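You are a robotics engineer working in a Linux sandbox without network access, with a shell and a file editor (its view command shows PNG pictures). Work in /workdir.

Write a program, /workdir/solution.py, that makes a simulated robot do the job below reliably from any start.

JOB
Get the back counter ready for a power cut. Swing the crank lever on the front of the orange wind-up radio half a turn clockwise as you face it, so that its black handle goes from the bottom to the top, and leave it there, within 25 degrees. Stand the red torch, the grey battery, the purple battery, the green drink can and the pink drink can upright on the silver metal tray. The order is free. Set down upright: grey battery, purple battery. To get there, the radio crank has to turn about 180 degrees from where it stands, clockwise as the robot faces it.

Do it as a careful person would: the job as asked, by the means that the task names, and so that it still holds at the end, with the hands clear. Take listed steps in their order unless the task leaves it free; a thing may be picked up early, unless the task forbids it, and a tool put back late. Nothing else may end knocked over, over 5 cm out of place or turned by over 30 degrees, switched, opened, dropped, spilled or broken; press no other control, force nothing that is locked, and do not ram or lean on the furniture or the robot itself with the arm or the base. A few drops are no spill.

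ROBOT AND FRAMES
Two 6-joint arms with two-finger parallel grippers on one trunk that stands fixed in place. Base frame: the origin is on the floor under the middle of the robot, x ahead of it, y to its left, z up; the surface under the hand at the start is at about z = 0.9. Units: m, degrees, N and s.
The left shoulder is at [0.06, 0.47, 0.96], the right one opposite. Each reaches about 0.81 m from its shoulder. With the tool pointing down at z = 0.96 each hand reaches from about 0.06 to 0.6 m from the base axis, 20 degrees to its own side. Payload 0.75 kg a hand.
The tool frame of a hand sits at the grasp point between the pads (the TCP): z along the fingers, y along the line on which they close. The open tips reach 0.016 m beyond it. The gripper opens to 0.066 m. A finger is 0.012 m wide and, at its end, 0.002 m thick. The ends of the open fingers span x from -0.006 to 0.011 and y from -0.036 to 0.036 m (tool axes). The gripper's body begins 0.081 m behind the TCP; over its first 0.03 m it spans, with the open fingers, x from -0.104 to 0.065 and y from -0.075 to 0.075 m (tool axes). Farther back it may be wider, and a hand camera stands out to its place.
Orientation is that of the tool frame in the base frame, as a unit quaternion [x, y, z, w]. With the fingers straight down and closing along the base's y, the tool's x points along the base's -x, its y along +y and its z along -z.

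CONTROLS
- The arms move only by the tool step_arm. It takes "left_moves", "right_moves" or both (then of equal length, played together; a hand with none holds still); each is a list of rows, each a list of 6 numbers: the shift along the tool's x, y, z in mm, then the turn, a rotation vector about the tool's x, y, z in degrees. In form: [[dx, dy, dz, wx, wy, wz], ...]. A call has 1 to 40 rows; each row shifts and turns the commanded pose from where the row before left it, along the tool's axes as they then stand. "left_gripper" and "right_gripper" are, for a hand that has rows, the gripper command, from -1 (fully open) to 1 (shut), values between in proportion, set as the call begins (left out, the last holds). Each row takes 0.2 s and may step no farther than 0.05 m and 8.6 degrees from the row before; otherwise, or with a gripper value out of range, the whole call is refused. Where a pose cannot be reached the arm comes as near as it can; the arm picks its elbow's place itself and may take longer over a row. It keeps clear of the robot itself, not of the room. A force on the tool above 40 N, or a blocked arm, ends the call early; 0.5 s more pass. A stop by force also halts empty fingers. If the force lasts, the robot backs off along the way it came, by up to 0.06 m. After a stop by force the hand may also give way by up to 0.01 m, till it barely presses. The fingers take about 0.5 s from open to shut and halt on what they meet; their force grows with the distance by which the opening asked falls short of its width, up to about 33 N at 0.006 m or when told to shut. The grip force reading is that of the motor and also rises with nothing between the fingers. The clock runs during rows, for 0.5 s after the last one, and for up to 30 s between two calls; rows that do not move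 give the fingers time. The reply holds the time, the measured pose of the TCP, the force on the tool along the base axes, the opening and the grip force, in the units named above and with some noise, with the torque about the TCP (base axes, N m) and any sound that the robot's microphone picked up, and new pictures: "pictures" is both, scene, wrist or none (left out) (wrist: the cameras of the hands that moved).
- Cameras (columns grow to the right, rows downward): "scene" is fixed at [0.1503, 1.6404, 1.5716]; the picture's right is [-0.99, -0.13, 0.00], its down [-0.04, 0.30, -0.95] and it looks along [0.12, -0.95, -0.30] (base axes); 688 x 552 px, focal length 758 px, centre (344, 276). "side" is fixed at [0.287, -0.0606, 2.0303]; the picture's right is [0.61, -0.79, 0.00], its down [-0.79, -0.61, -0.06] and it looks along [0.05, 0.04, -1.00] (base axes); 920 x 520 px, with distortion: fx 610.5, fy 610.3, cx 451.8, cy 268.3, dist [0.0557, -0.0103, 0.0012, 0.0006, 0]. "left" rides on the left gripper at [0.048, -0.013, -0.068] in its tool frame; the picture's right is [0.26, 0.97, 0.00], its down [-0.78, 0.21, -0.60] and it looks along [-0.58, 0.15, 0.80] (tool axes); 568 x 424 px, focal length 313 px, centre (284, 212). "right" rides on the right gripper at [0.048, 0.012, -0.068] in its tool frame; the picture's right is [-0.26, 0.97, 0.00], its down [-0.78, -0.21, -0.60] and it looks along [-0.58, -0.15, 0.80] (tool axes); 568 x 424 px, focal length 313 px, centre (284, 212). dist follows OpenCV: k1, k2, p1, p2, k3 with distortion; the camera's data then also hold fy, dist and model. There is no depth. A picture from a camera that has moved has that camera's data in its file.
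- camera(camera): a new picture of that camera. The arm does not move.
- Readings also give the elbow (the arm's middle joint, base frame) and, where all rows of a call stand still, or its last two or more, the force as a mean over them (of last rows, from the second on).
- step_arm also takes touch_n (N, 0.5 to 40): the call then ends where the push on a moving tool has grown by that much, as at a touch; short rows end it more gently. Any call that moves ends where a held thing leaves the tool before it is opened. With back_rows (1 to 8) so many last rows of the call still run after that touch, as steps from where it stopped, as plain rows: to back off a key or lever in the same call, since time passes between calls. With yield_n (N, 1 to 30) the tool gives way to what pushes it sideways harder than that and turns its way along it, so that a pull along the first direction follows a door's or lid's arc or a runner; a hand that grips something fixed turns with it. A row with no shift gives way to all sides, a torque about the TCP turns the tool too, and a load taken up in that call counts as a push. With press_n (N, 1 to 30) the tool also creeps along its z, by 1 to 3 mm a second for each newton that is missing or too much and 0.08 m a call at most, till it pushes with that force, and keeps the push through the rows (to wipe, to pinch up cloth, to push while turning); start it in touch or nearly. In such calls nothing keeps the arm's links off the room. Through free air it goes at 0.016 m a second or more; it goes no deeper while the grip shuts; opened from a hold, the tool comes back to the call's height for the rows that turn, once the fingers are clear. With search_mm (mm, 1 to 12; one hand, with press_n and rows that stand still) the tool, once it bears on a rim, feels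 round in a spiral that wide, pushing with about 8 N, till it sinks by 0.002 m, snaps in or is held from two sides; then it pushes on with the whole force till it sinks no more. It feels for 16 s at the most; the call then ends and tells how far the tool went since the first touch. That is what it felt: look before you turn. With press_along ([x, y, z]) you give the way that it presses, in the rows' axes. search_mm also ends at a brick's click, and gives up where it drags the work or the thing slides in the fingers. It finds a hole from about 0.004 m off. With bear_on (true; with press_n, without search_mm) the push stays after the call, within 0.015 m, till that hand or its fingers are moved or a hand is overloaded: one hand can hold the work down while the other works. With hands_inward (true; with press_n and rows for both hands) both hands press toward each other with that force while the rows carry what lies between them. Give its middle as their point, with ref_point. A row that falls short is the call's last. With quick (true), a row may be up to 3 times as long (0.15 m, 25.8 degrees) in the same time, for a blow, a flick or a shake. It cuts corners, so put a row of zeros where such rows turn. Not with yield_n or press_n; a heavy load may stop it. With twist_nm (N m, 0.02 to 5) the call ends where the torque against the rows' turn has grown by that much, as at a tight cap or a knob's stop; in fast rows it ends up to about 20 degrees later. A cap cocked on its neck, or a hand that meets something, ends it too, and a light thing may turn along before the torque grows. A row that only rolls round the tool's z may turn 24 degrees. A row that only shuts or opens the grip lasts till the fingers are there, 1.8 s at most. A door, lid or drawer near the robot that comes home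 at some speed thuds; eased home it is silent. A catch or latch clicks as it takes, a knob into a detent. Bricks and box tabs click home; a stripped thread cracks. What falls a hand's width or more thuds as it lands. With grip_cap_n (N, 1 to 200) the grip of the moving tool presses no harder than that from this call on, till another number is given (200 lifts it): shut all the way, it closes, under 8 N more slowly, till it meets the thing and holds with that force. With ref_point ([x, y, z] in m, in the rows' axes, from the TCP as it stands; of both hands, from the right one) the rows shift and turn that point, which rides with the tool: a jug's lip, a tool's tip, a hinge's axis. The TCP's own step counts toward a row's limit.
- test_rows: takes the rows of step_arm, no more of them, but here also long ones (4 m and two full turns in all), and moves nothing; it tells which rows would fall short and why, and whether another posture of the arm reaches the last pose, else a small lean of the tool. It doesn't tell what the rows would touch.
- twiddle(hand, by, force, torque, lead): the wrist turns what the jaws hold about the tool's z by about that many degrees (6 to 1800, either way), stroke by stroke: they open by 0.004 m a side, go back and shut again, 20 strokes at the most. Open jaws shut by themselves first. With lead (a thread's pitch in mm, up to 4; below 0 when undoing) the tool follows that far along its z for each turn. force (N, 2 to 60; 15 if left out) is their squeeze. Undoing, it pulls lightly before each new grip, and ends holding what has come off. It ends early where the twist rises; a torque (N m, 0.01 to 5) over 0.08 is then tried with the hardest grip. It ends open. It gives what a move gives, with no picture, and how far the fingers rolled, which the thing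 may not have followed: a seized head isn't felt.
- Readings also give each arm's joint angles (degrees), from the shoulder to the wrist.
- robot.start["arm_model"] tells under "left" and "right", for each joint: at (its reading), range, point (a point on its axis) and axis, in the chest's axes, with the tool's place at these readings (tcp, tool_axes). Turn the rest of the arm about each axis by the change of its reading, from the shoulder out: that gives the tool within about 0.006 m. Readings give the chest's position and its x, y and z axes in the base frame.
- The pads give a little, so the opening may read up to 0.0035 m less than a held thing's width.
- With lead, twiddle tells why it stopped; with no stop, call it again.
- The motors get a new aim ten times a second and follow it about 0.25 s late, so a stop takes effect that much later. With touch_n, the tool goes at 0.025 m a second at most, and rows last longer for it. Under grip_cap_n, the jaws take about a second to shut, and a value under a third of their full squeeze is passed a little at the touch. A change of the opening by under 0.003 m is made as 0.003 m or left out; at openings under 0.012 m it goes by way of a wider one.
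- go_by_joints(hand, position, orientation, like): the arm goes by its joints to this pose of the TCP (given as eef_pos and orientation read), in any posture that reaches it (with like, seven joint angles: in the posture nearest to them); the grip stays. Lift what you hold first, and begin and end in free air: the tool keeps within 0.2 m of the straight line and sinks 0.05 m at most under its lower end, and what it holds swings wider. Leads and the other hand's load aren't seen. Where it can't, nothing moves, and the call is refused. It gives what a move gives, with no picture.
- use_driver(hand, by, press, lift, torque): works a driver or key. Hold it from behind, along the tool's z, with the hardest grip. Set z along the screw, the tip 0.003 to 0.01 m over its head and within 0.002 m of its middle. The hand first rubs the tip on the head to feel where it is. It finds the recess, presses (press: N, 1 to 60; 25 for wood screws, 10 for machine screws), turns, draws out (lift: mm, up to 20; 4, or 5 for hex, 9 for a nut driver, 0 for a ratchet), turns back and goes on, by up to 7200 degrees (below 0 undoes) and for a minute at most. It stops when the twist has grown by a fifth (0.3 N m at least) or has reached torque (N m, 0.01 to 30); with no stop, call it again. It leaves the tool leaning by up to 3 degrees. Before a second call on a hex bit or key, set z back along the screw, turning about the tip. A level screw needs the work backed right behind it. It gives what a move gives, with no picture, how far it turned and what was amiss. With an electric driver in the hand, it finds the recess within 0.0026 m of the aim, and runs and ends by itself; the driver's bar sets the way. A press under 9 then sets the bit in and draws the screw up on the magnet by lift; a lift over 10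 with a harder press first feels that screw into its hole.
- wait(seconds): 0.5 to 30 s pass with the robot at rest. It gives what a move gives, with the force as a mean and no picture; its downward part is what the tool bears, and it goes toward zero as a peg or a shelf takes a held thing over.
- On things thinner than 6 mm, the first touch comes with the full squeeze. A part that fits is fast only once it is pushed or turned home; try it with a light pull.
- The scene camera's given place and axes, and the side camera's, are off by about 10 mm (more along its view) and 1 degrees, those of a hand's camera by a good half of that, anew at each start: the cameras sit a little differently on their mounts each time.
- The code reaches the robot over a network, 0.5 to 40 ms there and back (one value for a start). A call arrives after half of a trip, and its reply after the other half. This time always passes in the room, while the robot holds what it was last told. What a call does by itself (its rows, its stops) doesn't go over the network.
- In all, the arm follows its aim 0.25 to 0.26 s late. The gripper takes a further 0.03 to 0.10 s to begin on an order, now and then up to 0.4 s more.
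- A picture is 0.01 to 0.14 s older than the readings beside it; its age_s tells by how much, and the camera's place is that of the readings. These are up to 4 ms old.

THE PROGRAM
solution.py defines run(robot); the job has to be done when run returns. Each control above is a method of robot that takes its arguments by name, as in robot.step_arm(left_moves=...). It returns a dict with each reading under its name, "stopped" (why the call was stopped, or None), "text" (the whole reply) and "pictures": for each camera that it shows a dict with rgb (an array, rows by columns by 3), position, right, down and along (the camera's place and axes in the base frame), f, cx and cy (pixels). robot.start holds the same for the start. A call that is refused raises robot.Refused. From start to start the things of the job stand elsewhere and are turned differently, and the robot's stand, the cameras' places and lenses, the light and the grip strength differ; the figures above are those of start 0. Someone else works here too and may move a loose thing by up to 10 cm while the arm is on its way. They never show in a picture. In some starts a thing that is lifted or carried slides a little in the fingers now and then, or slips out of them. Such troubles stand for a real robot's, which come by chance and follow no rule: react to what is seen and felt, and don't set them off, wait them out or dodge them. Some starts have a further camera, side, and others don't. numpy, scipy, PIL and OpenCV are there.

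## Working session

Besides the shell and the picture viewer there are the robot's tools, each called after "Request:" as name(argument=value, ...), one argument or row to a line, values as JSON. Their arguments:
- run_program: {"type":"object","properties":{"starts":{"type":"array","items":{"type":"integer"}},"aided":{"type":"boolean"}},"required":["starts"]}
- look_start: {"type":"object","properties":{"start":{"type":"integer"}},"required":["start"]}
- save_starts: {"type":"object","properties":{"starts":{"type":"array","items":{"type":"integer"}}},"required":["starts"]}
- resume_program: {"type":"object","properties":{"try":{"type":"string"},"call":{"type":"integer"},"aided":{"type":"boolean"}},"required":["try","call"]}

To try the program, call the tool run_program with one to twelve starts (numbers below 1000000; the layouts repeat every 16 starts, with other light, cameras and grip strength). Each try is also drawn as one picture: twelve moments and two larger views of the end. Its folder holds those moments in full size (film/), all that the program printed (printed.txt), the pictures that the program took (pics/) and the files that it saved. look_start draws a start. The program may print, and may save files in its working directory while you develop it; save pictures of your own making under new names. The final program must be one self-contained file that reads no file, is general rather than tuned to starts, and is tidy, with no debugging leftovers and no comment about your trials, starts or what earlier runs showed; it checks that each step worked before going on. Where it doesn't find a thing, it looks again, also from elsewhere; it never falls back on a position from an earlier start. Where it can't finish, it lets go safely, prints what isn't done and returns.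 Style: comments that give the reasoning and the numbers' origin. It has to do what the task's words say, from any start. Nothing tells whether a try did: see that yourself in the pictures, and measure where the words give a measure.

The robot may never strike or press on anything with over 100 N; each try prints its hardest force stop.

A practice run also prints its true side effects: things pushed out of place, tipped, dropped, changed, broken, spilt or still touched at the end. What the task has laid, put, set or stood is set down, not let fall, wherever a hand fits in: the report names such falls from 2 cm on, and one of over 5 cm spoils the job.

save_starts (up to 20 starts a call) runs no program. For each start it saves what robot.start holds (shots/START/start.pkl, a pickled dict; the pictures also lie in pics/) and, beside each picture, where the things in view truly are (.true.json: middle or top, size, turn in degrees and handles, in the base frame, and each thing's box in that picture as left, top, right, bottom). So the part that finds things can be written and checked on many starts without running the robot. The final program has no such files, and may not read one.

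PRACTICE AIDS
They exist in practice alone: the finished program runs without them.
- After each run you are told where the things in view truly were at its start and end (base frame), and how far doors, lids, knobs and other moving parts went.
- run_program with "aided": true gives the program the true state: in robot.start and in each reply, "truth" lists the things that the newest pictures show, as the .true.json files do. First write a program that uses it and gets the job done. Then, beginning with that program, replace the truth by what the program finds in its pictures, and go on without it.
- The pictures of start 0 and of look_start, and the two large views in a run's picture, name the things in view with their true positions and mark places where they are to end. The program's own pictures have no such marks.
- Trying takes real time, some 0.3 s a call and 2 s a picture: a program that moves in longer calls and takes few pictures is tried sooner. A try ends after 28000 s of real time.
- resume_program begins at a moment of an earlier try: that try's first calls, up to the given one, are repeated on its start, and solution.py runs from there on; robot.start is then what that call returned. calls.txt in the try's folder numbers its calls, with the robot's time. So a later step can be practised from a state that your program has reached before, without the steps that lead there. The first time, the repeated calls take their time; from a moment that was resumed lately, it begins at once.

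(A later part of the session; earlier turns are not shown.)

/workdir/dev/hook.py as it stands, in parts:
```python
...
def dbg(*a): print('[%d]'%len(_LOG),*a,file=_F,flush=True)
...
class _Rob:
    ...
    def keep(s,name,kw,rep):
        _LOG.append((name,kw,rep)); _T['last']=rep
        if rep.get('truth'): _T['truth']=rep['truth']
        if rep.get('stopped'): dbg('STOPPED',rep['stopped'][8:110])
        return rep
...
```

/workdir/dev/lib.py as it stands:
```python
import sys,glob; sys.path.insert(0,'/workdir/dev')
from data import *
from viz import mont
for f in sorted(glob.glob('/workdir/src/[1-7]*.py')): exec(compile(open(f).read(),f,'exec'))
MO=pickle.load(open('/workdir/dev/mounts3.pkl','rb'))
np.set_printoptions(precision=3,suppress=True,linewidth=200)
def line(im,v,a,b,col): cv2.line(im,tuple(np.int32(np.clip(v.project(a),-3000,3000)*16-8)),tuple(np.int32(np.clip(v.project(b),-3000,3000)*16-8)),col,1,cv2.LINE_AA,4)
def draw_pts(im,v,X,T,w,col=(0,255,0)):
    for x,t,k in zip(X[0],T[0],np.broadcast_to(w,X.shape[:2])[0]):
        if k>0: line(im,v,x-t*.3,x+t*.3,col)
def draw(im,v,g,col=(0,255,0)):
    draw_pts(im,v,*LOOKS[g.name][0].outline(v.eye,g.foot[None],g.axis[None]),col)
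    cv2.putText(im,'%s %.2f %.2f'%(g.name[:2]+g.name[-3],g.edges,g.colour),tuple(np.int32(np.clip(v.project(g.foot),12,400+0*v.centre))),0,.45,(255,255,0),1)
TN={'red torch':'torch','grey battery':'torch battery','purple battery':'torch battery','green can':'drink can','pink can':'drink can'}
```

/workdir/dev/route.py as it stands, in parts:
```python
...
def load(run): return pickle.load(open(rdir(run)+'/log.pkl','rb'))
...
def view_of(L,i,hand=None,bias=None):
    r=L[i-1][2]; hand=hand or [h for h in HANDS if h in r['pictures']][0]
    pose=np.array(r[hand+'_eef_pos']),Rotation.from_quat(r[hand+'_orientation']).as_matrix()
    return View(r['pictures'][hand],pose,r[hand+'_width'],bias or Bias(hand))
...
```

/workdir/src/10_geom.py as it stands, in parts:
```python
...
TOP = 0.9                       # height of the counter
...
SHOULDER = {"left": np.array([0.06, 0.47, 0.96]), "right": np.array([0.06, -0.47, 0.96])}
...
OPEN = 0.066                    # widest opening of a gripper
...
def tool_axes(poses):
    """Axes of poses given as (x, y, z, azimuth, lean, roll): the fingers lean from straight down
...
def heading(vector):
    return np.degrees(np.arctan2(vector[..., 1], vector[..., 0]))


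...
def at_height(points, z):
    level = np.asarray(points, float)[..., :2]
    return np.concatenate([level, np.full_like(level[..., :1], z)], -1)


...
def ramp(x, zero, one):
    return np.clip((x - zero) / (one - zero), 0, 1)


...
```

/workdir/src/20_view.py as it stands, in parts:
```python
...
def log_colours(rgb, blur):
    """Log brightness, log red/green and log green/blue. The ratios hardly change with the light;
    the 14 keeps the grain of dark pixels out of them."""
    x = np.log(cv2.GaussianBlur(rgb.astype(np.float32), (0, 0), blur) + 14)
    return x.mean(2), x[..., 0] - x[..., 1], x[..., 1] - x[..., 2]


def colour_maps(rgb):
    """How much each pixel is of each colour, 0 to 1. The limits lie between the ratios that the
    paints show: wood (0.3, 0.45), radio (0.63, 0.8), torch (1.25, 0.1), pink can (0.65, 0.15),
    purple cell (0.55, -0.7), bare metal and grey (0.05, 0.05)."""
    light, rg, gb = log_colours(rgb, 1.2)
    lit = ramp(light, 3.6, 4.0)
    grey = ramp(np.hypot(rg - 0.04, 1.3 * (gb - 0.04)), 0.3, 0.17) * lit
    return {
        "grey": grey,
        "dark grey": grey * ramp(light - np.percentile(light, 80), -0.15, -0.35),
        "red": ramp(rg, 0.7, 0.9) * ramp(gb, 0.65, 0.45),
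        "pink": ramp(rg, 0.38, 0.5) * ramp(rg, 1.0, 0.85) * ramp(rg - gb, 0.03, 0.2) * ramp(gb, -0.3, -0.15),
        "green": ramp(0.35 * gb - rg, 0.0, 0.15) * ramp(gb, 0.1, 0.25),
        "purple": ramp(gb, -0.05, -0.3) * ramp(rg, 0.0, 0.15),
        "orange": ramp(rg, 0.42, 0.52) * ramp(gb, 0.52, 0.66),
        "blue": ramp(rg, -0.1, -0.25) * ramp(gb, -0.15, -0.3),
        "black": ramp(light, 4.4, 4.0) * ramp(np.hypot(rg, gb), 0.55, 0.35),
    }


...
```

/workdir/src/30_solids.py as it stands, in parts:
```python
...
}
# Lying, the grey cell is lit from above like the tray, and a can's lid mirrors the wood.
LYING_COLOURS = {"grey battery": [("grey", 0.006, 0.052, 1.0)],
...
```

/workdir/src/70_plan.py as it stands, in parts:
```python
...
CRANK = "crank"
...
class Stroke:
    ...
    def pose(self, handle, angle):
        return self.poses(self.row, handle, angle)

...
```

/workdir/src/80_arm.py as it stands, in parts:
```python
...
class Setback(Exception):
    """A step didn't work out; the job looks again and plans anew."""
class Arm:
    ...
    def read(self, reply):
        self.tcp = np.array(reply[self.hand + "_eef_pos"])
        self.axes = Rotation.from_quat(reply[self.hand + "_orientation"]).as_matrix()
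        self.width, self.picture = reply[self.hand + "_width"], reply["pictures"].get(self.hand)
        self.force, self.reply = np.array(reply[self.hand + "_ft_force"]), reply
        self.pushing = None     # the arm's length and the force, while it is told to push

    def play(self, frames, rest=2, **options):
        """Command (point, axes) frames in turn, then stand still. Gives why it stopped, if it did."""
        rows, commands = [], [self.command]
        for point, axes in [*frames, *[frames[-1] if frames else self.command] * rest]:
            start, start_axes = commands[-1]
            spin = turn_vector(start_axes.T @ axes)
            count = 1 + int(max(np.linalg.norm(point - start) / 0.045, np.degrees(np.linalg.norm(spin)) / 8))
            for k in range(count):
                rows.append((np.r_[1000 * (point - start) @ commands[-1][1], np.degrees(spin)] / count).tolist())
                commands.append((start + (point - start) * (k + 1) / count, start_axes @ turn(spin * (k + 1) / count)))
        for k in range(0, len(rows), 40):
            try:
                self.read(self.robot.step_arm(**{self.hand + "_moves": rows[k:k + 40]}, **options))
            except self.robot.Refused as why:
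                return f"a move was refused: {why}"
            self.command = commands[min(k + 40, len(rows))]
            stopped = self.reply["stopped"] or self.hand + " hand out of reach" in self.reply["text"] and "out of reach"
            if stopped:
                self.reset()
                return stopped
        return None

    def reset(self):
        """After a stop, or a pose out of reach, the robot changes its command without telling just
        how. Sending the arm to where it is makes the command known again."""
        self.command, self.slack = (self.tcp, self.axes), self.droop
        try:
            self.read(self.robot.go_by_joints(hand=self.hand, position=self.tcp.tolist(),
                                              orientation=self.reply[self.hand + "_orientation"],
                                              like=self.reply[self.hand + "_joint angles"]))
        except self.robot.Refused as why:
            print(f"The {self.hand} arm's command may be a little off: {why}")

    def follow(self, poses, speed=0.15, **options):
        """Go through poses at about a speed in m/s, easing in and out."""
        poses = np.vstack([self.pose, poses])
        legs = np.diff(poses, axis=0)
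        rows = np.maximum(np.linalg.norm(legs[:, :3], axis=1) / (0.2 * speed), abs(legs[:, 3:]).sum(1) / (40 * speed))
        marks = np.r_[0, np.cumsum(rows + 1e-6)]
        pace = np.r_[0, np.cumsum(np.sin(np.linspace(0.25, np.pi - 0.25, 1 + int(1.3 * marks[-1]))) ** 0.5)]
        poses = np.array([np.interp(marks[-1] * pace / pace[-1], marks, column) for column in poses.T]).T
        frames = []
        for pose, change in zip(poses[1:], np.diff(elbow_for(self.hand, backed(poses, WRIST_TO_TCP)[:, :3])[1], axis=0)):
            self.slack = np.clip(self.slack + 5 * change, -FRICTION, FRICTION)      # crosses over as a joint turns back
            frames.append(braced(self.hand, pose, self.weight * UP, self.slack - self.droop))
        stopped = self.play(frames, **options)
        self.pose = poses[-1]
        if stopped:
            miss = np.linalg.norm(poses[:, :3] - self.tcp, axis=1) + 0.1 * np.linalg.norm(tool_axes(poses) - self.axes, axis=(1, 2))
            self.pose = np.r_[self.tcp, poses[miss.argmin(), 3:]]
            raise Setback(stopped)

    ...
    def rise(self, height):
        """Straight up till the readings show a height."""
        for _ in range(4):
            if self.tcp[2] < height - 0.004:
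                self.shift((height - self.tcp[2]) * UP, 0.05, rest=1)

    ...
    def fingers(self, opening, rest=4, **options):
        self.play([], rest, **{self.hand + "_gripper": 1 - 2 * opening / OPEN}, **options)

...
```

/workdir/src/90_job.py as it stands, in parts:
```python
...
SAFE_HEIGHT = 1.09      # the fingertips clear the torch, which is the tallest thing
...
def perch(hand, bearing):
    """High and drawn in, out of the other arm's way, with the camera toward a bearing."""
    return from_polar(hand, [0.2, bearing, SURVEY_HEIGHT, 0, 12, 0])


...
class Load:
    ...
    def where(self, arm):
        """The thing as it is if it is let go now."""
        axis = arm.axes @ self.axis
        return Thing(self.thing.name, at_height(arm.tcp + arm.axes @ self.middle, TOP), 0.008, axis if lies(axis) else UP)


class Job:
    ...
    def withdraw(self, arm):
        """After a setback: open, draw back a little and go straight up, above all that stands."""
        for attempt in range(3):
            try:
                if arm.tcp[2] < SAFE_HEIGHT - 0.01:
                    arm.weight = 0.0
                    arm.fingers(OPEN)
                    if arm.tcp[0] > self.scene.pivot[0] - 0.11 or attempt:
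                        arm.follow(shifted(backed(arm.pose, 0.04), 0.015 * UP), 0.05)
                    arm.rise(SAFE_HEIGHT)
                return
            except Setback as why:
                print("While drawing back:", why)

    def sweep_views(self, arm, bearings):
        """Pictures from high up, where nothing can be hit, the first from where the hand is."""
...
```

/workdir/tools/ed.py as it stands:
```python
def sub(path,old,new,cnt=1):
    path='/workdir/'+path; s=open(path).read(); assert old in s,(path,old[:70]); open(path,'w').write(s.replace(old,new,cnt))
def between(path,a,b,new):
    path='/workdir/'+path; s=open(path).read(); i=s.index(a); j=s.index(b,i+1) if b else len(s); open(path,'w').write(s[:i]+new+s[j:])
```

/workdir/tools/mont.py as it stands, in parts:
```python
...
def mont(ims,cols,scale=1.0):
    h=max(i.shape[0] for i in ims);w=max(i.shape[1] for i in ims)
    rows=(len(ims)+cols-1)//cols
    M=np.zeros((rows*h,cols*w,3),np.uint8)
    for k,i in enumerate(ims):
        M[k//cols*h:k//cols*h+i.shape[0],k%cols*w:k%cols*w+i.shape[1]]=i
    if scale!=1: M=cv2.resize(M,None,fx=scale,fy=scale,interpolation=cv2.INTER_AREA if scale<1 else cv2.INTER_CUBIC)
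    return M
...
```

View /workdir/view/a.png

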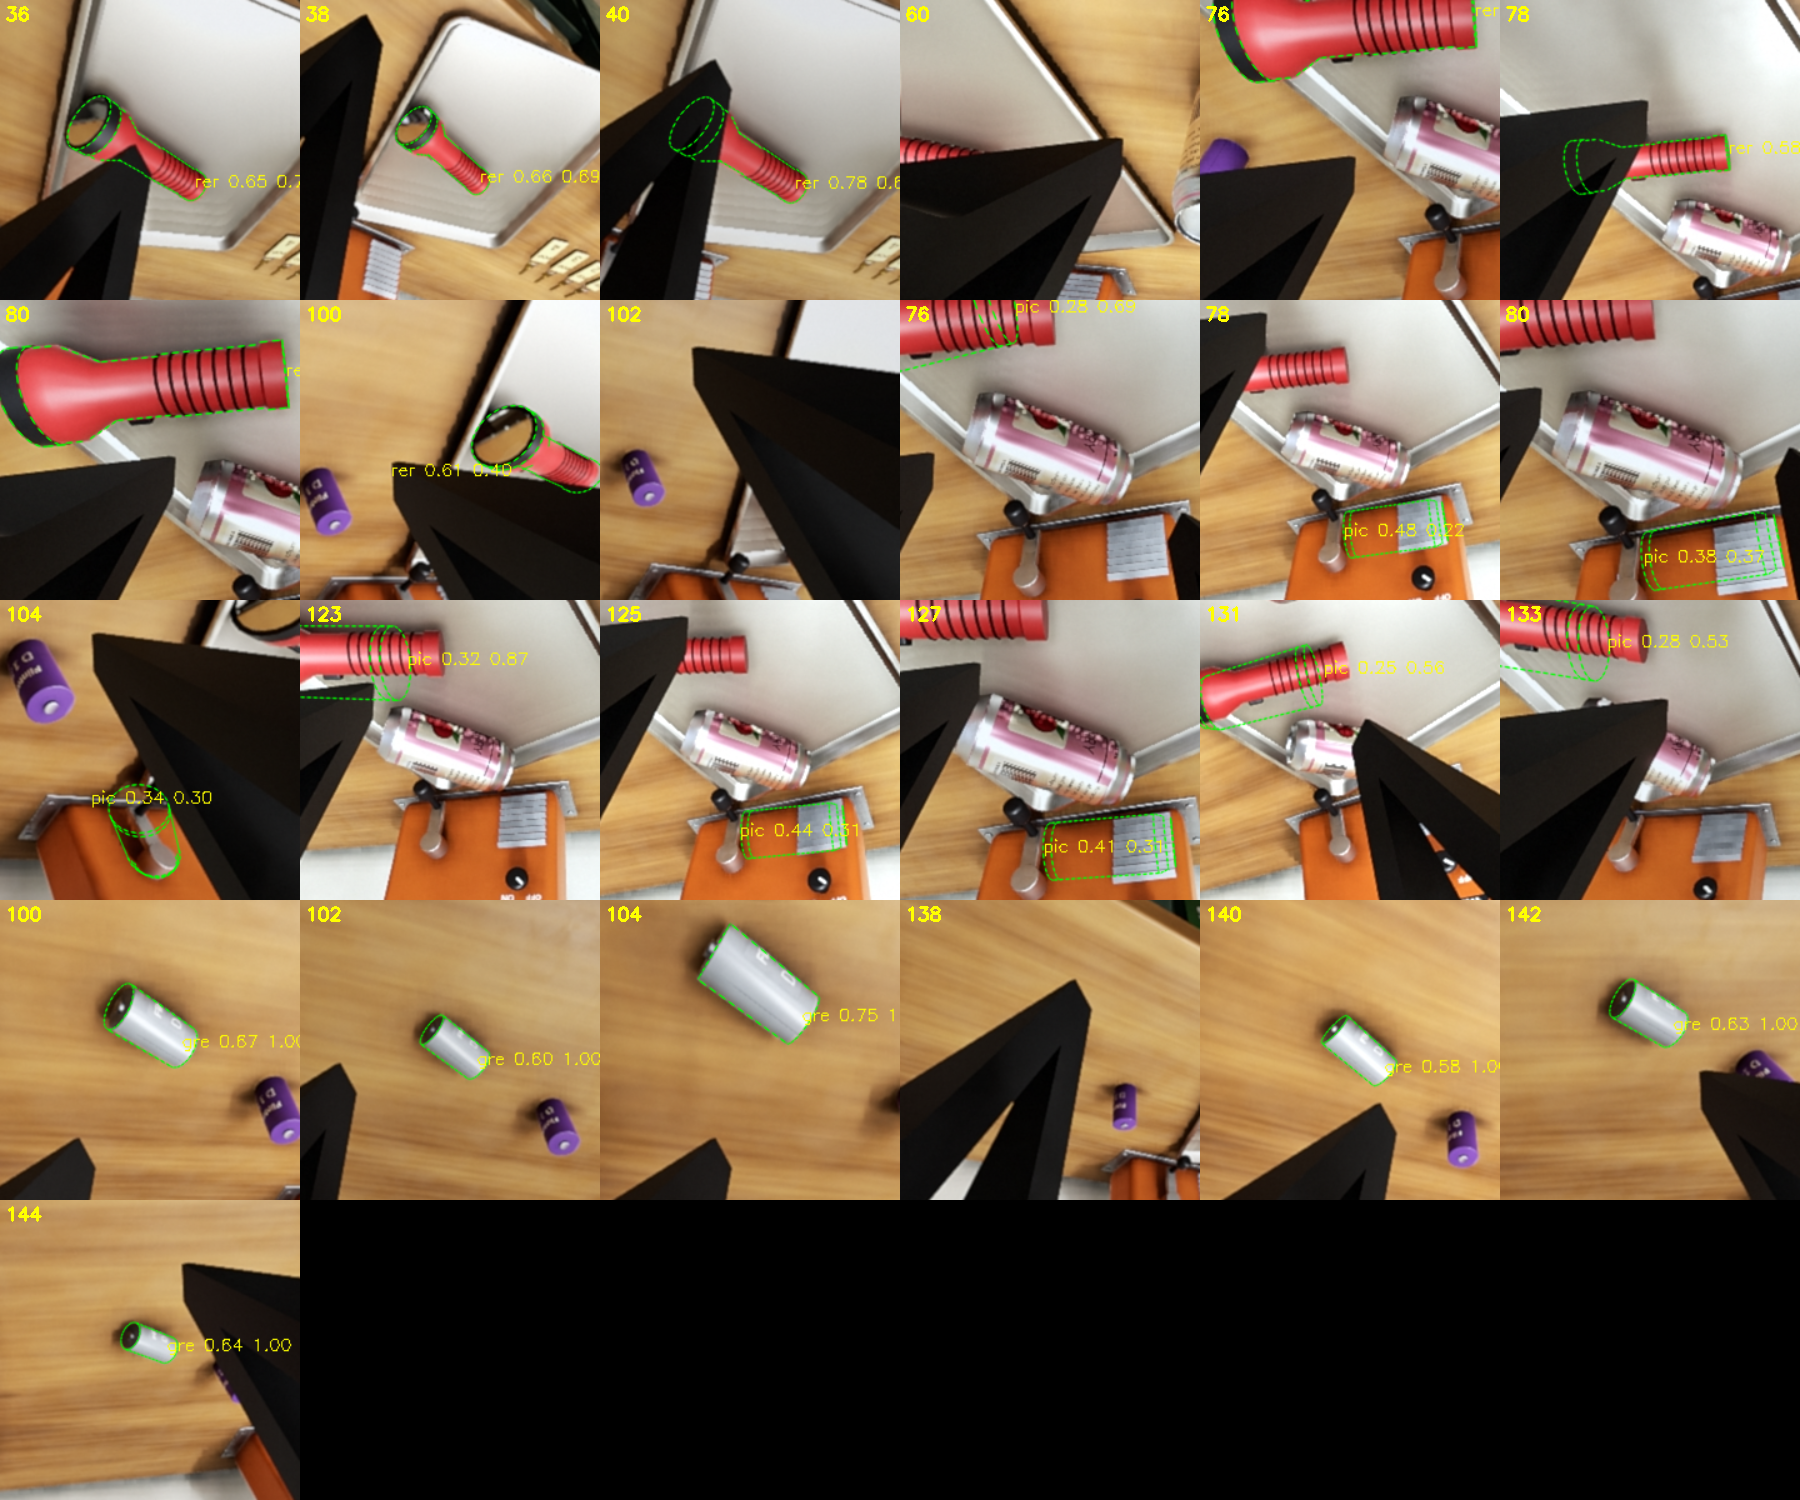

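View /workdir/view/b.png

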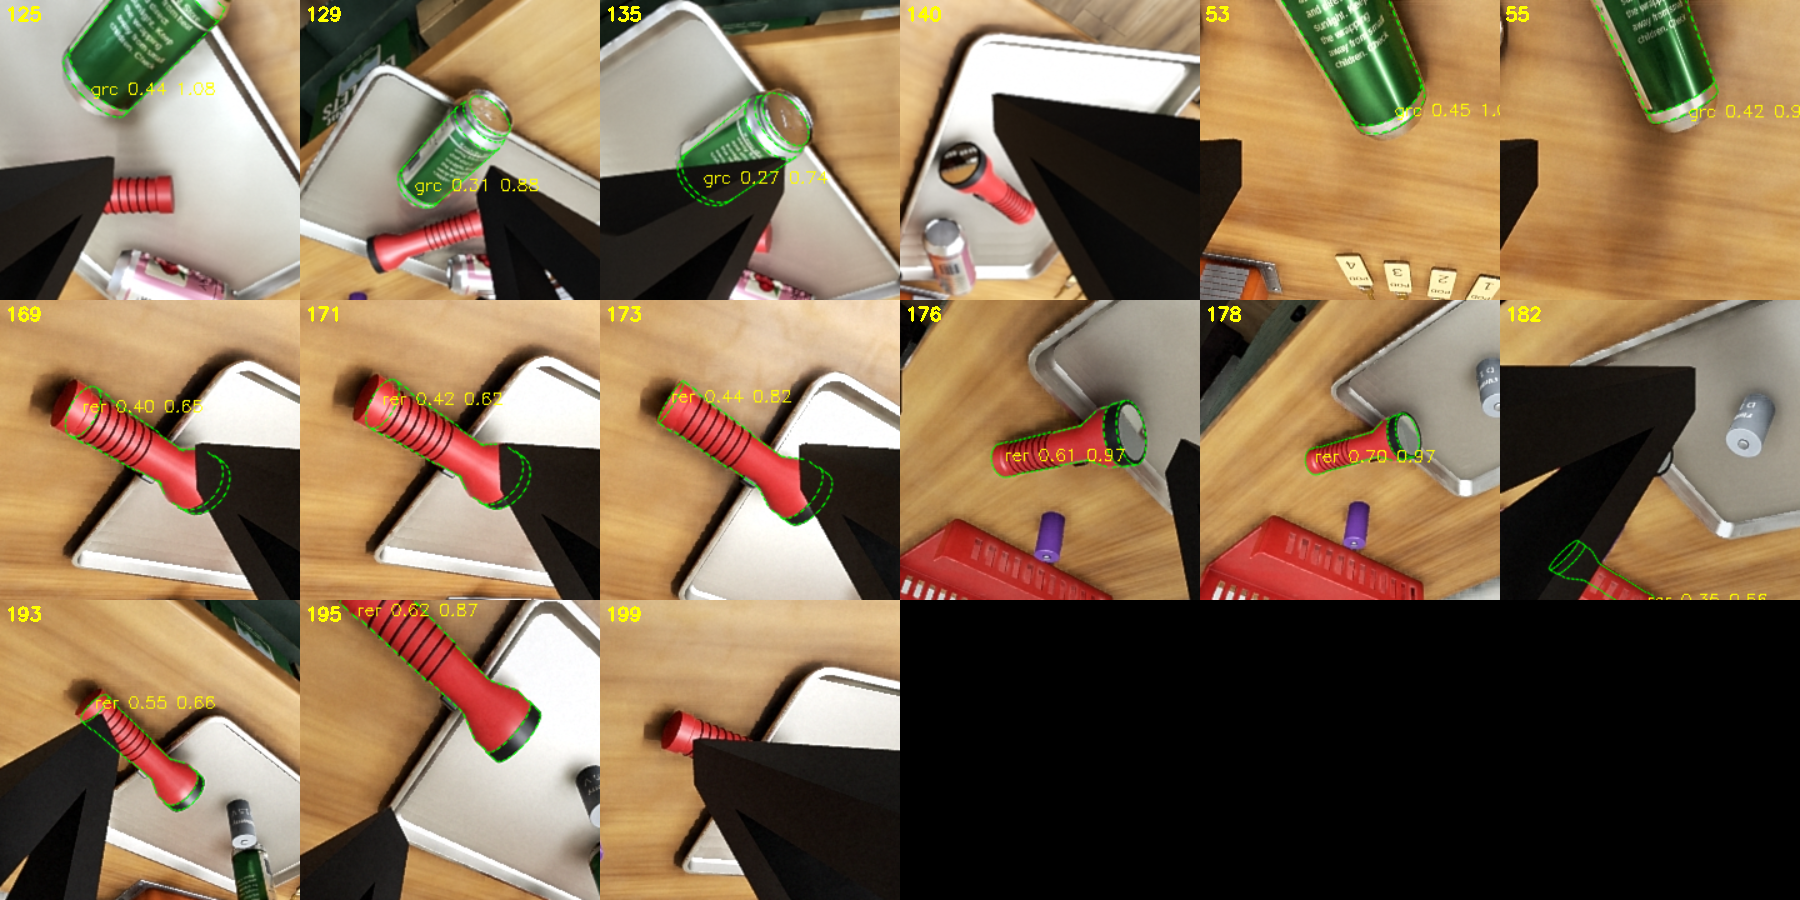

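```bash
cd /workdir/dev && export OMP_NUM_THREADS=1 OPENBLAS_NUM_THREADS=1 && cat > t1.py <<'E'
from route import *
L=load('023_start45'); ims=[]
for i in (80,123,131,140,104):
    v=view_of(L,i); l,rg,gb=log_colours(v.rgb,1.2)
    m=ramp(rg,.12,.22)*ramp(rg,.85,.7)*ramp(gb,0.02,-.06)*ramp(gb,-.55,-.4)
    f=lambda x:np.uint8(255*np.dstack([x]*3))
    ims+=[v.rgb,f(v.colours['pink']),f(m)]
    if i==80:
        for y in range(130,215,5): print(y,v.rgb[y,270],'%.2f %.2f %.2f'%(l[y,270],rg[y,270],gb[y,270]))
cv2.imwrite('/workdir/view/a.png',mont(ims,3,.8)[...,::-1])
E
python t1.py
```

```text
130 [170 151 145] 5.13 0.11 0.04
135 [154 131 124] 5.01 0.15 0.05
140 [121  96  90] 4.75 0.21 0.05
145 [76 56 52] 4.54 0.20 0.06
150 [125  64  61] 4.68 0.43 0.05
155 [71 39 31] 4.22 0.38 0.18
160 [153 147 127] 5.02 0.04 0.14
165 [161 154 135] 5.10 0.04 0.11
170 [185 149 161] 5.23 0.18 -0.06
175 [211 161 187] 5.29 0.26 -0.14
180 [200 148 173] 5.25 0.27 -0.14
185 [239 227 243] 5.51 0.06 -0.06
190 [238 247 253] 5.56 -0.03 -0.02
195 [231 236 231] 5.48 -0.02 0.02
200 [147 138 121] 5.15 0.05 0.11
205 [175 146 117] 5.03 0.17 0.20
210 [171 141 121] 5.00 0.18 0.14
```

View /workdir/view/a.png

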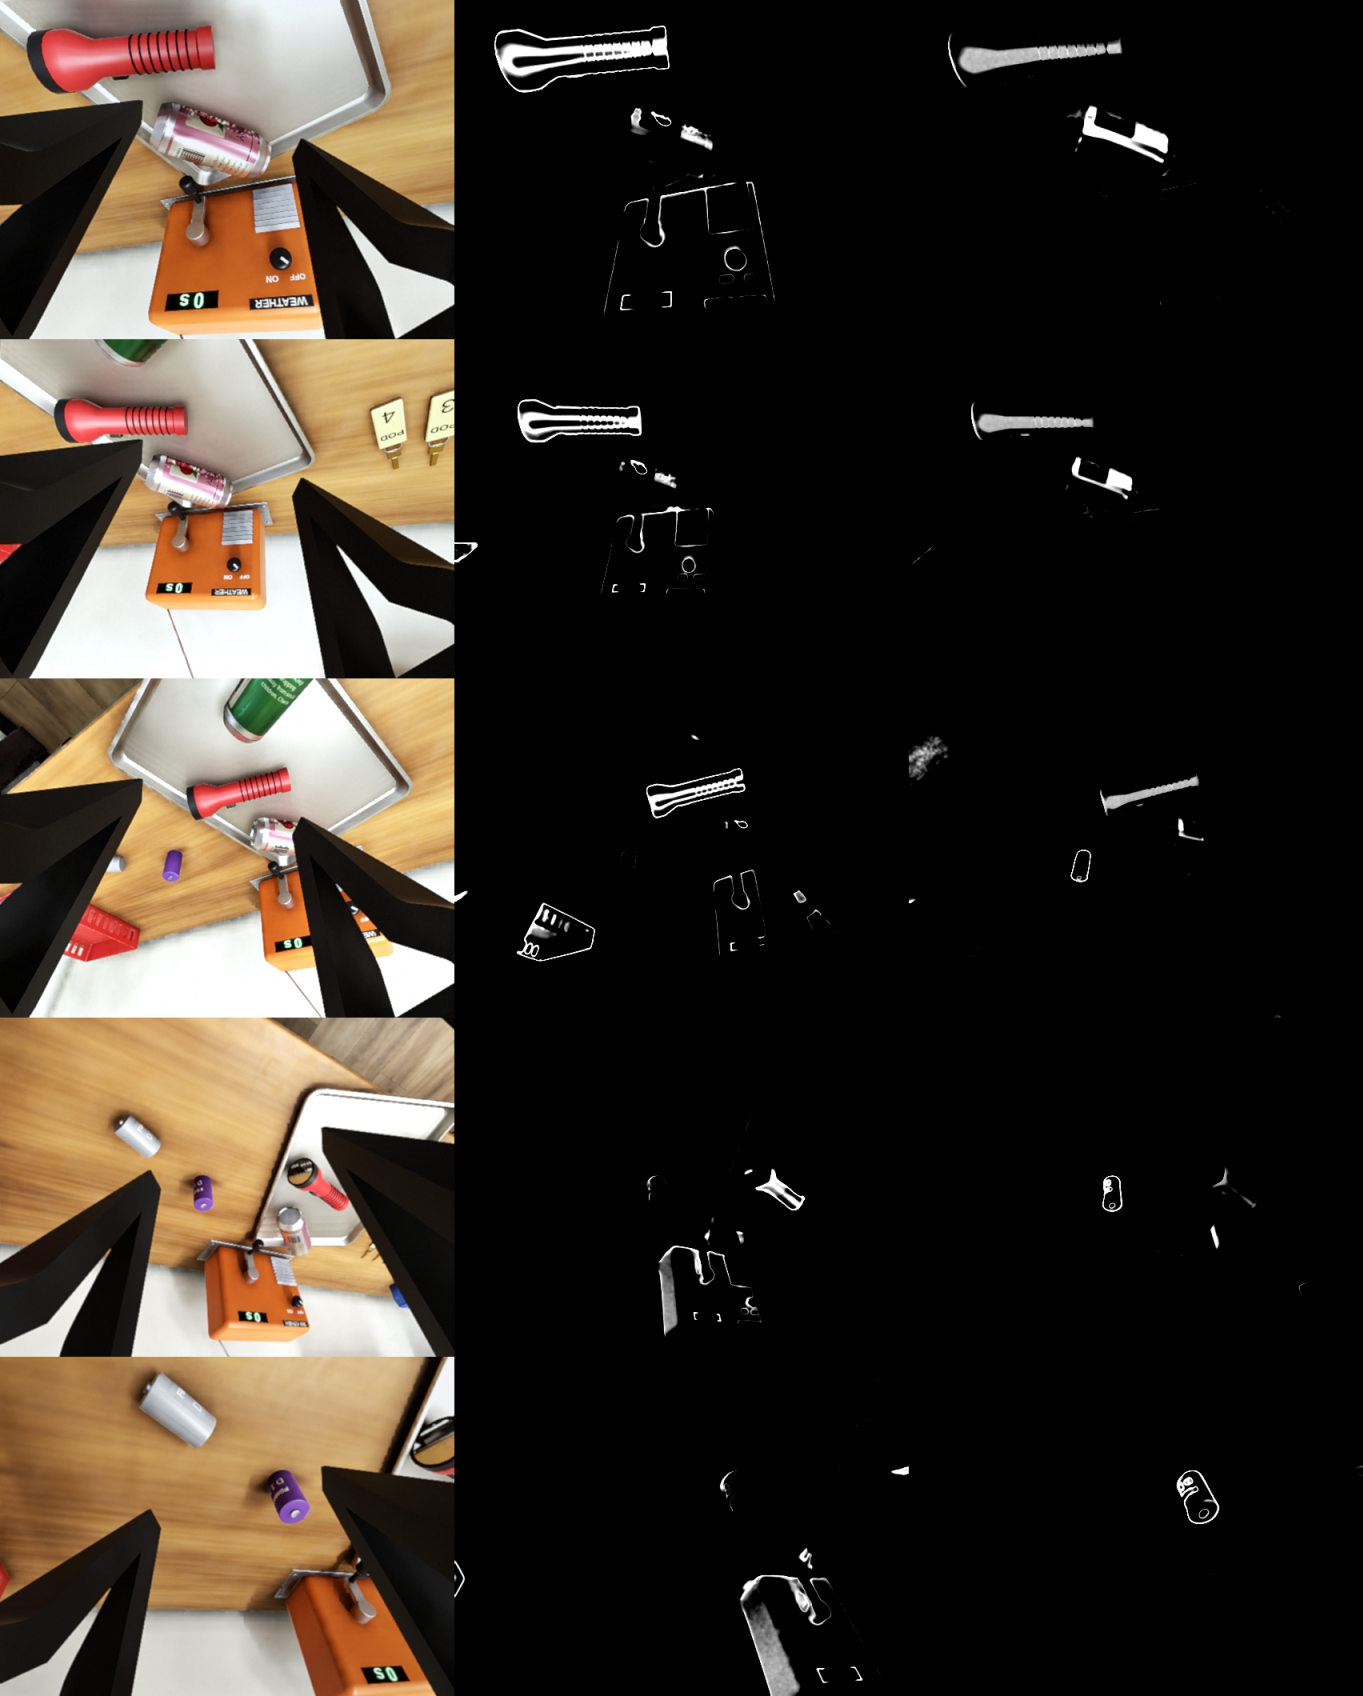

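```bash
cd /workdir && PYTHONPATH=tools python - <<'E'
from ed import *
sub('src/20_view.py','''        "green": ramp''','''        "pale pink": ramp(rg, 0.1, 0.2) * ramp(rg, 0.65, 0.5) * ramp(gb, 0.02, -0.06) * ramp(gb, -0.5, -0.35),
        "green": ramp''')
sub('src/20_view.py','''pink can (0.65, 0.15),
    purple cell''','''pink can (0.65, 0.15, and
    0.27, -0.14 where it mirrors the ceiling), purple cell''')
between('src/30_solids.py','# Lying, the grey cell','PRIOR = ','''# A thing that lies is lit from above, which makes it paler, and a can's lid then mirrors the wood.
LYING_COLOURS = {"grey battery": [("grey", 0.006, 0.052, 0.8)],
                 "green can": [("green", 0.022, 0.114, 1.0), ("grey", 0.119, 0.125, 0.3)],
                 "pink can": [("pale pink", 0.022, 0.114, 2.0), ("red", 0.022, 0.114, -1.0), ("grey", 0.119, 0.125, 0.3)]}
''')
between('src/80_arm.py','    def reset(self):','    def follow(','''    def by_joints(self, point, axes, like):
        try:
            self.read(self.robot.go_by_joints(hand=self.hand, position=point.tolist(), like=like,
                                              orientation=Rotation.from_matrix(axes).as_quat().tolist()))
        except self.robot.Refused as why:
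            print(f"The {self.hand} arm didn't go by its joints: {why}")
            return False
        self.command, self.slack = (point, axes), self.droop
        return True

    def reset(self):
        """After a stop, or a pose out of reach, the robot changes its command without telling just
        how. Sending the arm to where it is makes the command known again."""
        self.command = self.tcp, self.axes
        self.by_joints(*self.command, self.joints)

    def unflip(self, pose):
        """A wrist that went through being straight is flipped over and soon meets its limits. If it
        is, the arm goes to a pose with the wrist bent the usual way."""
        flipped = self.joints[5] < 0 or abs(self.joints[4]) > 150
        if flipped and self.by_joints(pose[:3], tool_axes(pose), [*self.joints[:4], 0, 100, 0]):
            self.pose = pose

''')
sub('src/80_arm.py','''        self.force, self.reply = np.array(reply[self.hand + "_ft_force"]), reply
''','''        self.force, self.joints = np.array(reply[self.hand + "_ft_force"]), reply[self.hand + "_joint angles"]
        self.stopped = reply.get("stopped") or self.hand + " hand out of reach" in reply["text"] and "out of reach"
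''')
sub('src/80_arm.py','''            stopped = self.reply["stopped"] or self.hand + " hand out of reach" in self.reply["text"] and "out of reach"
            if stopped:
''','''            if stopped := self.stopped:
''')
sub('src/90_job.py','''                    arm.rise(SAFE_HEIGHT)
                return
            except Setback as why:
                print("While drawing back:", why)
''','''                    arm.rise(SAFE_HEIGHT)
                break
            except Setback as why:
                print("While drawing back:", why)
        arm.unflip(perch(arm.hand, heading(arm.tcp - SHOULDER[arm.hand])))
''')
E
grep -n "reply" src/*.py dev/hook.py | grep -v "def read" | head; cat tools/exp.sh
cat > exp/tip.py <<'E'

_real=_run
def _run(robot):
    seed=int(abs(robot.start['left_eef_pos'][0]*1e4)+abs(robot.start['right_eef_pos'][1]*1e4))
    rng=np.random.default_rng(seed); todo=set(TIP(rng)); dbg('TIP',todo)
    sd=Job.set_down; ops=Job.open_steps
    Job.open_steps=lambda s:[n for n in ops(s) if n!=CRANK]
    def set_down(s,arm,load):
        if load.thing.name not in todo: return sd(s,arm,load)
        todo.remove(load.thing.name); keep=load.where(arm)
        u=rng.random(); change=np.array([0,0,-.014,0,0,45*rng.choice([-1,1])]) if u<.6 or arm.pose[4]<33 else np.array([0,0,-.014,0,-33,0])
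        arm.follow(arm.pose+change,.06); keep.place=at_height(arm.tcp+arm.axes@(load.middle-load.axis*load.thing.solid.height/2),TOP)
        arm.weight=0; arm.fingers(OPEN); load.where=lambda arm:keep; dbg('TIPPED',keep.name,keep.place,arm.axes@load.axis)
        raise Setback('tipped on purpose')
    Job.set_down=set_down
    _real(robot)
TIP=lambda rng:[['grey battery','purple battery'][rng.integers(2)],['red torch','green can','pink can'][rng.integers(3)]]
E
tools/exp.sh tip; cd dev;  export OMP_NUM_THREADS=1 OPENBLAS_NUM_THREADS=1; python l1.py a 1 > a.txt & python l1.py b 2 3 > b.txt; wait; cat a.txt b.txt
```

```text
src/80_arm.py:28:        self.tcp = np.array(reply[self.hand + "_eef_pos"])
src/80_arm.py:29:        self.axes = Rotation.from_quat(reply[self.hand + "_orientation"]).as_matrix()
src/80_arm.py:30:        self.width, self.picture = reply[self.hand + "_width"], reply["pictures"].get(self.hand)
src/80_arm.py:31:        self.force, self.joints = np.array(reply[self.hand + "_ft_force"]), reply[self.hand + "_joint angles"]
src/80_arm.py:32:        self.stopped = reply.get("stopped") or self.hand + " hand out of reach" in reply["text"] and "out of reach"
#!/bin/bash
# exp.sh FILE : sources + hook + an experiment that defines _run(robot)
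cd /workdir; cat src/[0-9]*.py dev/hook.py exp/$1.py > solution.py; python -m py_compile solution.py && echo built
built
45 pink can 76 0.3s 0.82 e0.34 c0.97 s1.00 (4 -2) az 50 sl -0 | 0.77 e0.21 c1.12 s1.00 (0 -1) az -133 sl 1  UP 0.51/0.71
45 pink can 78 0.2s 0.75 e0.31 c0.88 s1.00 (-2 -0) az 52 sl 2 | 0.74 e0.31 c0.86 s1.00 (-2 1) az 53 sl 4  UP 0.42/1.00
45 pink can 80 0.1s 0.82 e0.36 c0.93 s1.00 (4 -2) az 49 sl -1 | 0.82 e0.36 c0.92 s1.00 (4 -2) az 49 sl -0  UP 0.45/0.78
45 pink can 104 0.0s   UP 0.34/1.00
45 pink can 123 0.2s 0.75 e0.28 c0.94 s1.00 (6 -4) az 53 sl -3 | 0.75 e0.28 c0.94 s1.00 (6 -4) az 53 sl -3  UP 0.48/1.00
45 pink can 125 0.2s 0.77 e0.35 c0.83 s1.00 (-2 -0) az 50 sl 1 | 0.53 e0.20 c0.66 s0.81 (-44 -7) az -131 sl -3  UP 0.49/0.72
45 pink can 127 0.2s 0.82 e0.35 c0.93 s1.00 (-1 1) az 48 sl -2 | 0.53 e0.14 c0.78 s1.00 (6 28) az -29 sl -0  UP 0.51/0.59
45 pink can 131 0.2s 0.47 e0.20 c0.53 s0.64 (4 -4) az -137 sl 1 | 0.37 e0.10 c0.53 s0.84 (-53 10) az 165 sl -1  UP 0.50/0.90
45 pink can 133 0.2s 0.63 e0.16 c0.93 s0.72 (25 18) az 106 sl 2 | 0.63 e0.16 c0.93 s0.72 (25 18) az 106 sl 2  UP 0.47/0.89
45 grey battery 100 0.3s 1.06 e0.66 c0.80 s1.00 (5 5) az -116 sl -1 | 1.05 e0.65 c0.80 s1.00 (5 5) az -116 sl -1  UP 0.77/1.00
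45 grey battery 102 0.3s 1.00 e0.60 c0.80 s1.00 (1 5) az -116 sl 2 | 0.74 e0.34 c0.79 s0.44 (81 302) az 21 sl -0  UP 0.49/1.00
45 grey battery 104 0.2s 1.15 e0.75 c0.80 s1.00 (5 6) az -115 sl -3 | 0.79 e0.40 c0.79 s0.49 (-63 257) az -160 sl 0  UP 0.37/1.00
45 grey battery 138 0.2s 0.60 e0.28 c0.64 s1.00 (-35 263) az 15 sl 2 | 0.59 e0.27 c0.64 s1.00 (-86 246) az -160 sl 0  UP 0.45/1.00
45 grey battery 140 0.2s 0.99 e0.59 c0.80 s1.00 (8 9) az -114 sl -2 | 0.59 e0.27 c0.64 s1.00 (8 274) az 21 sl -1  UP 0.55/1.00
45 grey battery 142 0.1s 1.04 e0.64 c0.80 s1.00 (-4 -3) az -116 sl 3 | 1.03 e0.63 c0.80 s1.00 (1 3) az -116 sl -0  UP 
45 grey battery 144 0.2s 1.04 e0.64 c0.80 s1.00 (1 3) az -116 sl -0 | 1.04 e0.64 c0.80 s1.00 (3 4) az -117 sl -1  UP 0.34/0.53
45 green can 125 0.2s 0.99 e0.45 c1.08 s0.49 (4 -10) az 114 sl 2 | 0.98 e0.44 c1.08 s0.49 (4 -10) az 114 sl 2  UP 0.57/0.89
45 green can 129 0.3s 0.76 e0.32 c0.90 s1.00 (17 -13) az 110 sl 7 | 0.71 e0.28 c0.87 s1.00 (17 -12) az -69 sl -7  UP 0.56/1.00
45 green can 135 0.2s 0.65 e0.31 c0.67 s0.68 (15 -16) az 115 sl 2 | 0.65 e0.26 c0.77 s0.68 (11 -14) az 118 sl 4  UP 0.53/1.00
45 green can 140 0.0s   UP 0.45/1.00
```

Request:
run_program(
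  starts=[47,48],
  aided=true,
)

```text
start 47: the program ran to its end; ended at 1117 s after 463 calls; force stops 11, the hardest at 40 N; side effects: none; picture: runs/024_start47/film.png
truly, at the start (base frame, m): radio crank middle [0.707, -0.16, 0.961], turned to 0.0 degrees (shut 0.0, open 360.0); torch battery middle [0.517, -0.389, 0.93], turned -53.0 degrees; baking tray middle [0.477, -0.062, 0.909], turned -12.0 degrees; torch middle [0.419, -0.373, 0.975], turned 103.0 degrees; torch battery middle [0.624, -0.378, 0.93], turned -148.0 degrees; drink can middle [0.474, 0.19, 0.967], turned 5.0 degrees; drink can middle [0.447, 0.311, 0.967], turned -8.0 degrees; pod key middle [0.615, 0.266, 0.904], turned -72.0 degrees; pod key middle [0.616, 0.322, 0.904], turned -78.0 degrees
truly, at the end (base frame, m): radio crank middle [0.707, -0.16, 0.961], turned to 0.0 degrees (shut 0.0, open 360.0); torch battery middle [0.552, -0.113, 0.934], turned -4.0 degrees; baking tray middle [0.445, -0.061, 0.909], turned -15.0 degrees; torch middle [0.352, -0.078, 0.979], turned 136.0 degrees; torch battery middle [0.474, -0.114, 0.934], turned -101.0 degrees; drink can middle [0.492, -0.006, 0.971], turned 106.0 degrees; drink can middle [0.373, 0.013, 0.971], turned -5.0 degrees
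truly, parts that move: radio crank turns from 0 (shut) to 360 (open) degrees: 0 at the start, 0 to 0 on the way, 0 at the end; wind-up radio power switch turns from 0 (shut) to 90 (open) degrees: 0 at the start, 0 to 0 on the way, 0 at the end; pitch eight post box door turns from 0 (shut) to 88 (open) degrees: 0 at the start, 0 to 0 on the way, 0 at the end; pitch seven post box door turns from 0 (shut) to 88 (open) degrees: 0 at the start, 0 to 0 on the way, 0 at the end; petty cash box lid turns from 0 (shut) to 105 (open) degrees: -0 at the start, -0 to -0 on the way, -0 at the end; pod key cabinet door turns from 0 (shut) to 105 (open) degrees: 0 at the start, 0 to 0 on the way, 0 at the end
topped in row 5 (left hand): the force on the tool passed its limit at 40 N (the readings are from after the stop); the commanded pose is now the measured one
Setback (green can): out of reach
While drawing back: out of reach
While drawing back: out of reach
While drawing back: out of reach
Setback (pink can): the pink can doesn't show where it was put
While carrying the pink can: stopped in row 4 (right hand): the force on the tool passed its limit at 40 N (the readings are from after the stop); the commanded pose is now the measured one
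While carrying the pink can: stopped in row 3 (right hand): the force on the tool passed its limit at 40 N (the readings are from after the stop); the commanded pose is now the measured one
While carrying the pink can: stopped in row 3 (right hand): the force on the tool passed its limit at 40 N (the readings are from after the stop); the commanded pose is now the measured one
While carrying the pink can: stopped in row 3 (right hand): the force on the tool passed its limit at 40 N (the readings are from after the stop); the commanded pose is now the measured one
Setback (pink can): the pink can had to be put back
While carrying the pink can: stopped in row 3 (right hand): the force on the tool passed its limit at 40 N (the readings are from after the stop); the commanded pose is now the measured one
While carrying the pink can: stopped in row 3 (right hand): the force on the tool passed its limit at 40 N (the readings are from after the stop); the commanded pose is now the measured one
While carrying the pink can: stopped in row 3 (right hand): the force on the tool passed its limit at 40 N (the readings are from after the stop); the commanded pose is now the measured one
While carrying the pink can: stopped in row 3 (right hand): the force on the tool passed its limit at 40 N (the readings are from after the stop); the commanded pose is now the measured one
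Setback (pink can): the pink can doesn't show where it was put
Setback (green can): the green can doesn't show where it was
Setback (green can): the green can doesn't show where it was put
Setback (pink can): stopped in row 5 (left hand): the held thing left the tool; the commanded pose is now the measured one
While drawing back: out of reach
While drawing back: out of reach
While drawing back: out of reach
Setback (pink can): the pink can doesn't show where it was put
Done: the crank is at the top and all five things stand on the tray.
calls 464 time 1117.1 cpu 156

start 48: the program ran to its end; ended at 459 s after 176 calls; force stops 1, the hardest at 40 N; side effects: none; picture: runs/024_start48/film.png
truly, at the start (base frame, m): radio crank middle [0.657, 0.09, 0.961], turned to 0.0 degrees (shut 0.0, open 360.0); torch battery middle [0.308, -0.386, 0.93], turned -103.0 degrees; baking tray middle [0.475, 0.037, 0.909], turned 82.0 degrees; torch middle [0.38, -0.243, 0.975], turned 52.0 degrees; torch battery middle [0.503, -0.314, 0.93], turned 45.0 degrees; drink can middle [0.364, 0.408, 0.967], turned 133.0 degrees; drink can middle [0.368, 0.303, 0.967], turned -91.0 degrees; pod key middle [0.565, 0.309, 0.904], turned -72.0 degrees; pod key middle [0.566, 0.365, 0.904], turned -78.0 degrees; wind-up radio power switch middle [0.67, 0.2, 1.035], turned to 0.0 degrees (shut 0.0, open 90.0)
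truly, at the end (base frame, m): radio crank middle [0.657, 0.09, 0.961], turned to -0.3 degrees (shut 0.0, open 360.0); torch battery middle [0.377, -0.081, 0.934], turned -69.0 degrees; baking tray middle [0.475, 0.036, 0.909], turned 82.0 degrees; torch middle [0.478, -0.069, 0.979], turned 61.0 degrees; torch battery middle [0.413, 0.02, 0.934], turned 7.0 degrees; drink can middle [0.515, 0.055, 0.971], turned -45.0 degrees; drink can middle [0.449, 0.129, 0.971], turned -104.0 degrees
truly, parts that move: radio crank turns from 0 (shut) to 360 (open) degrees: 0 at the start, -0.3 to 0 on the way, -0.3 at the end; wind-up radio power switch turns from 0 (shut) to 90 (open) degrees: 0 at the start, 0 to 0 on the way, 0 at the end
Setback (green can): tipped on purpose
While drawing back: out of reach
While drawing back: out of reach
While drawing back: out of reach
While carrying the green can: stopped in row 39 (right hand): the force on the tool passed its limit at 40 N (the readings are from after the stop); the commanded pose is now the measured one
Setback (purple battery): tipped on purpose
Done: the crank is at the top and all five things stand on the tray.
calls 177 time 458.5 cpu 72
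```

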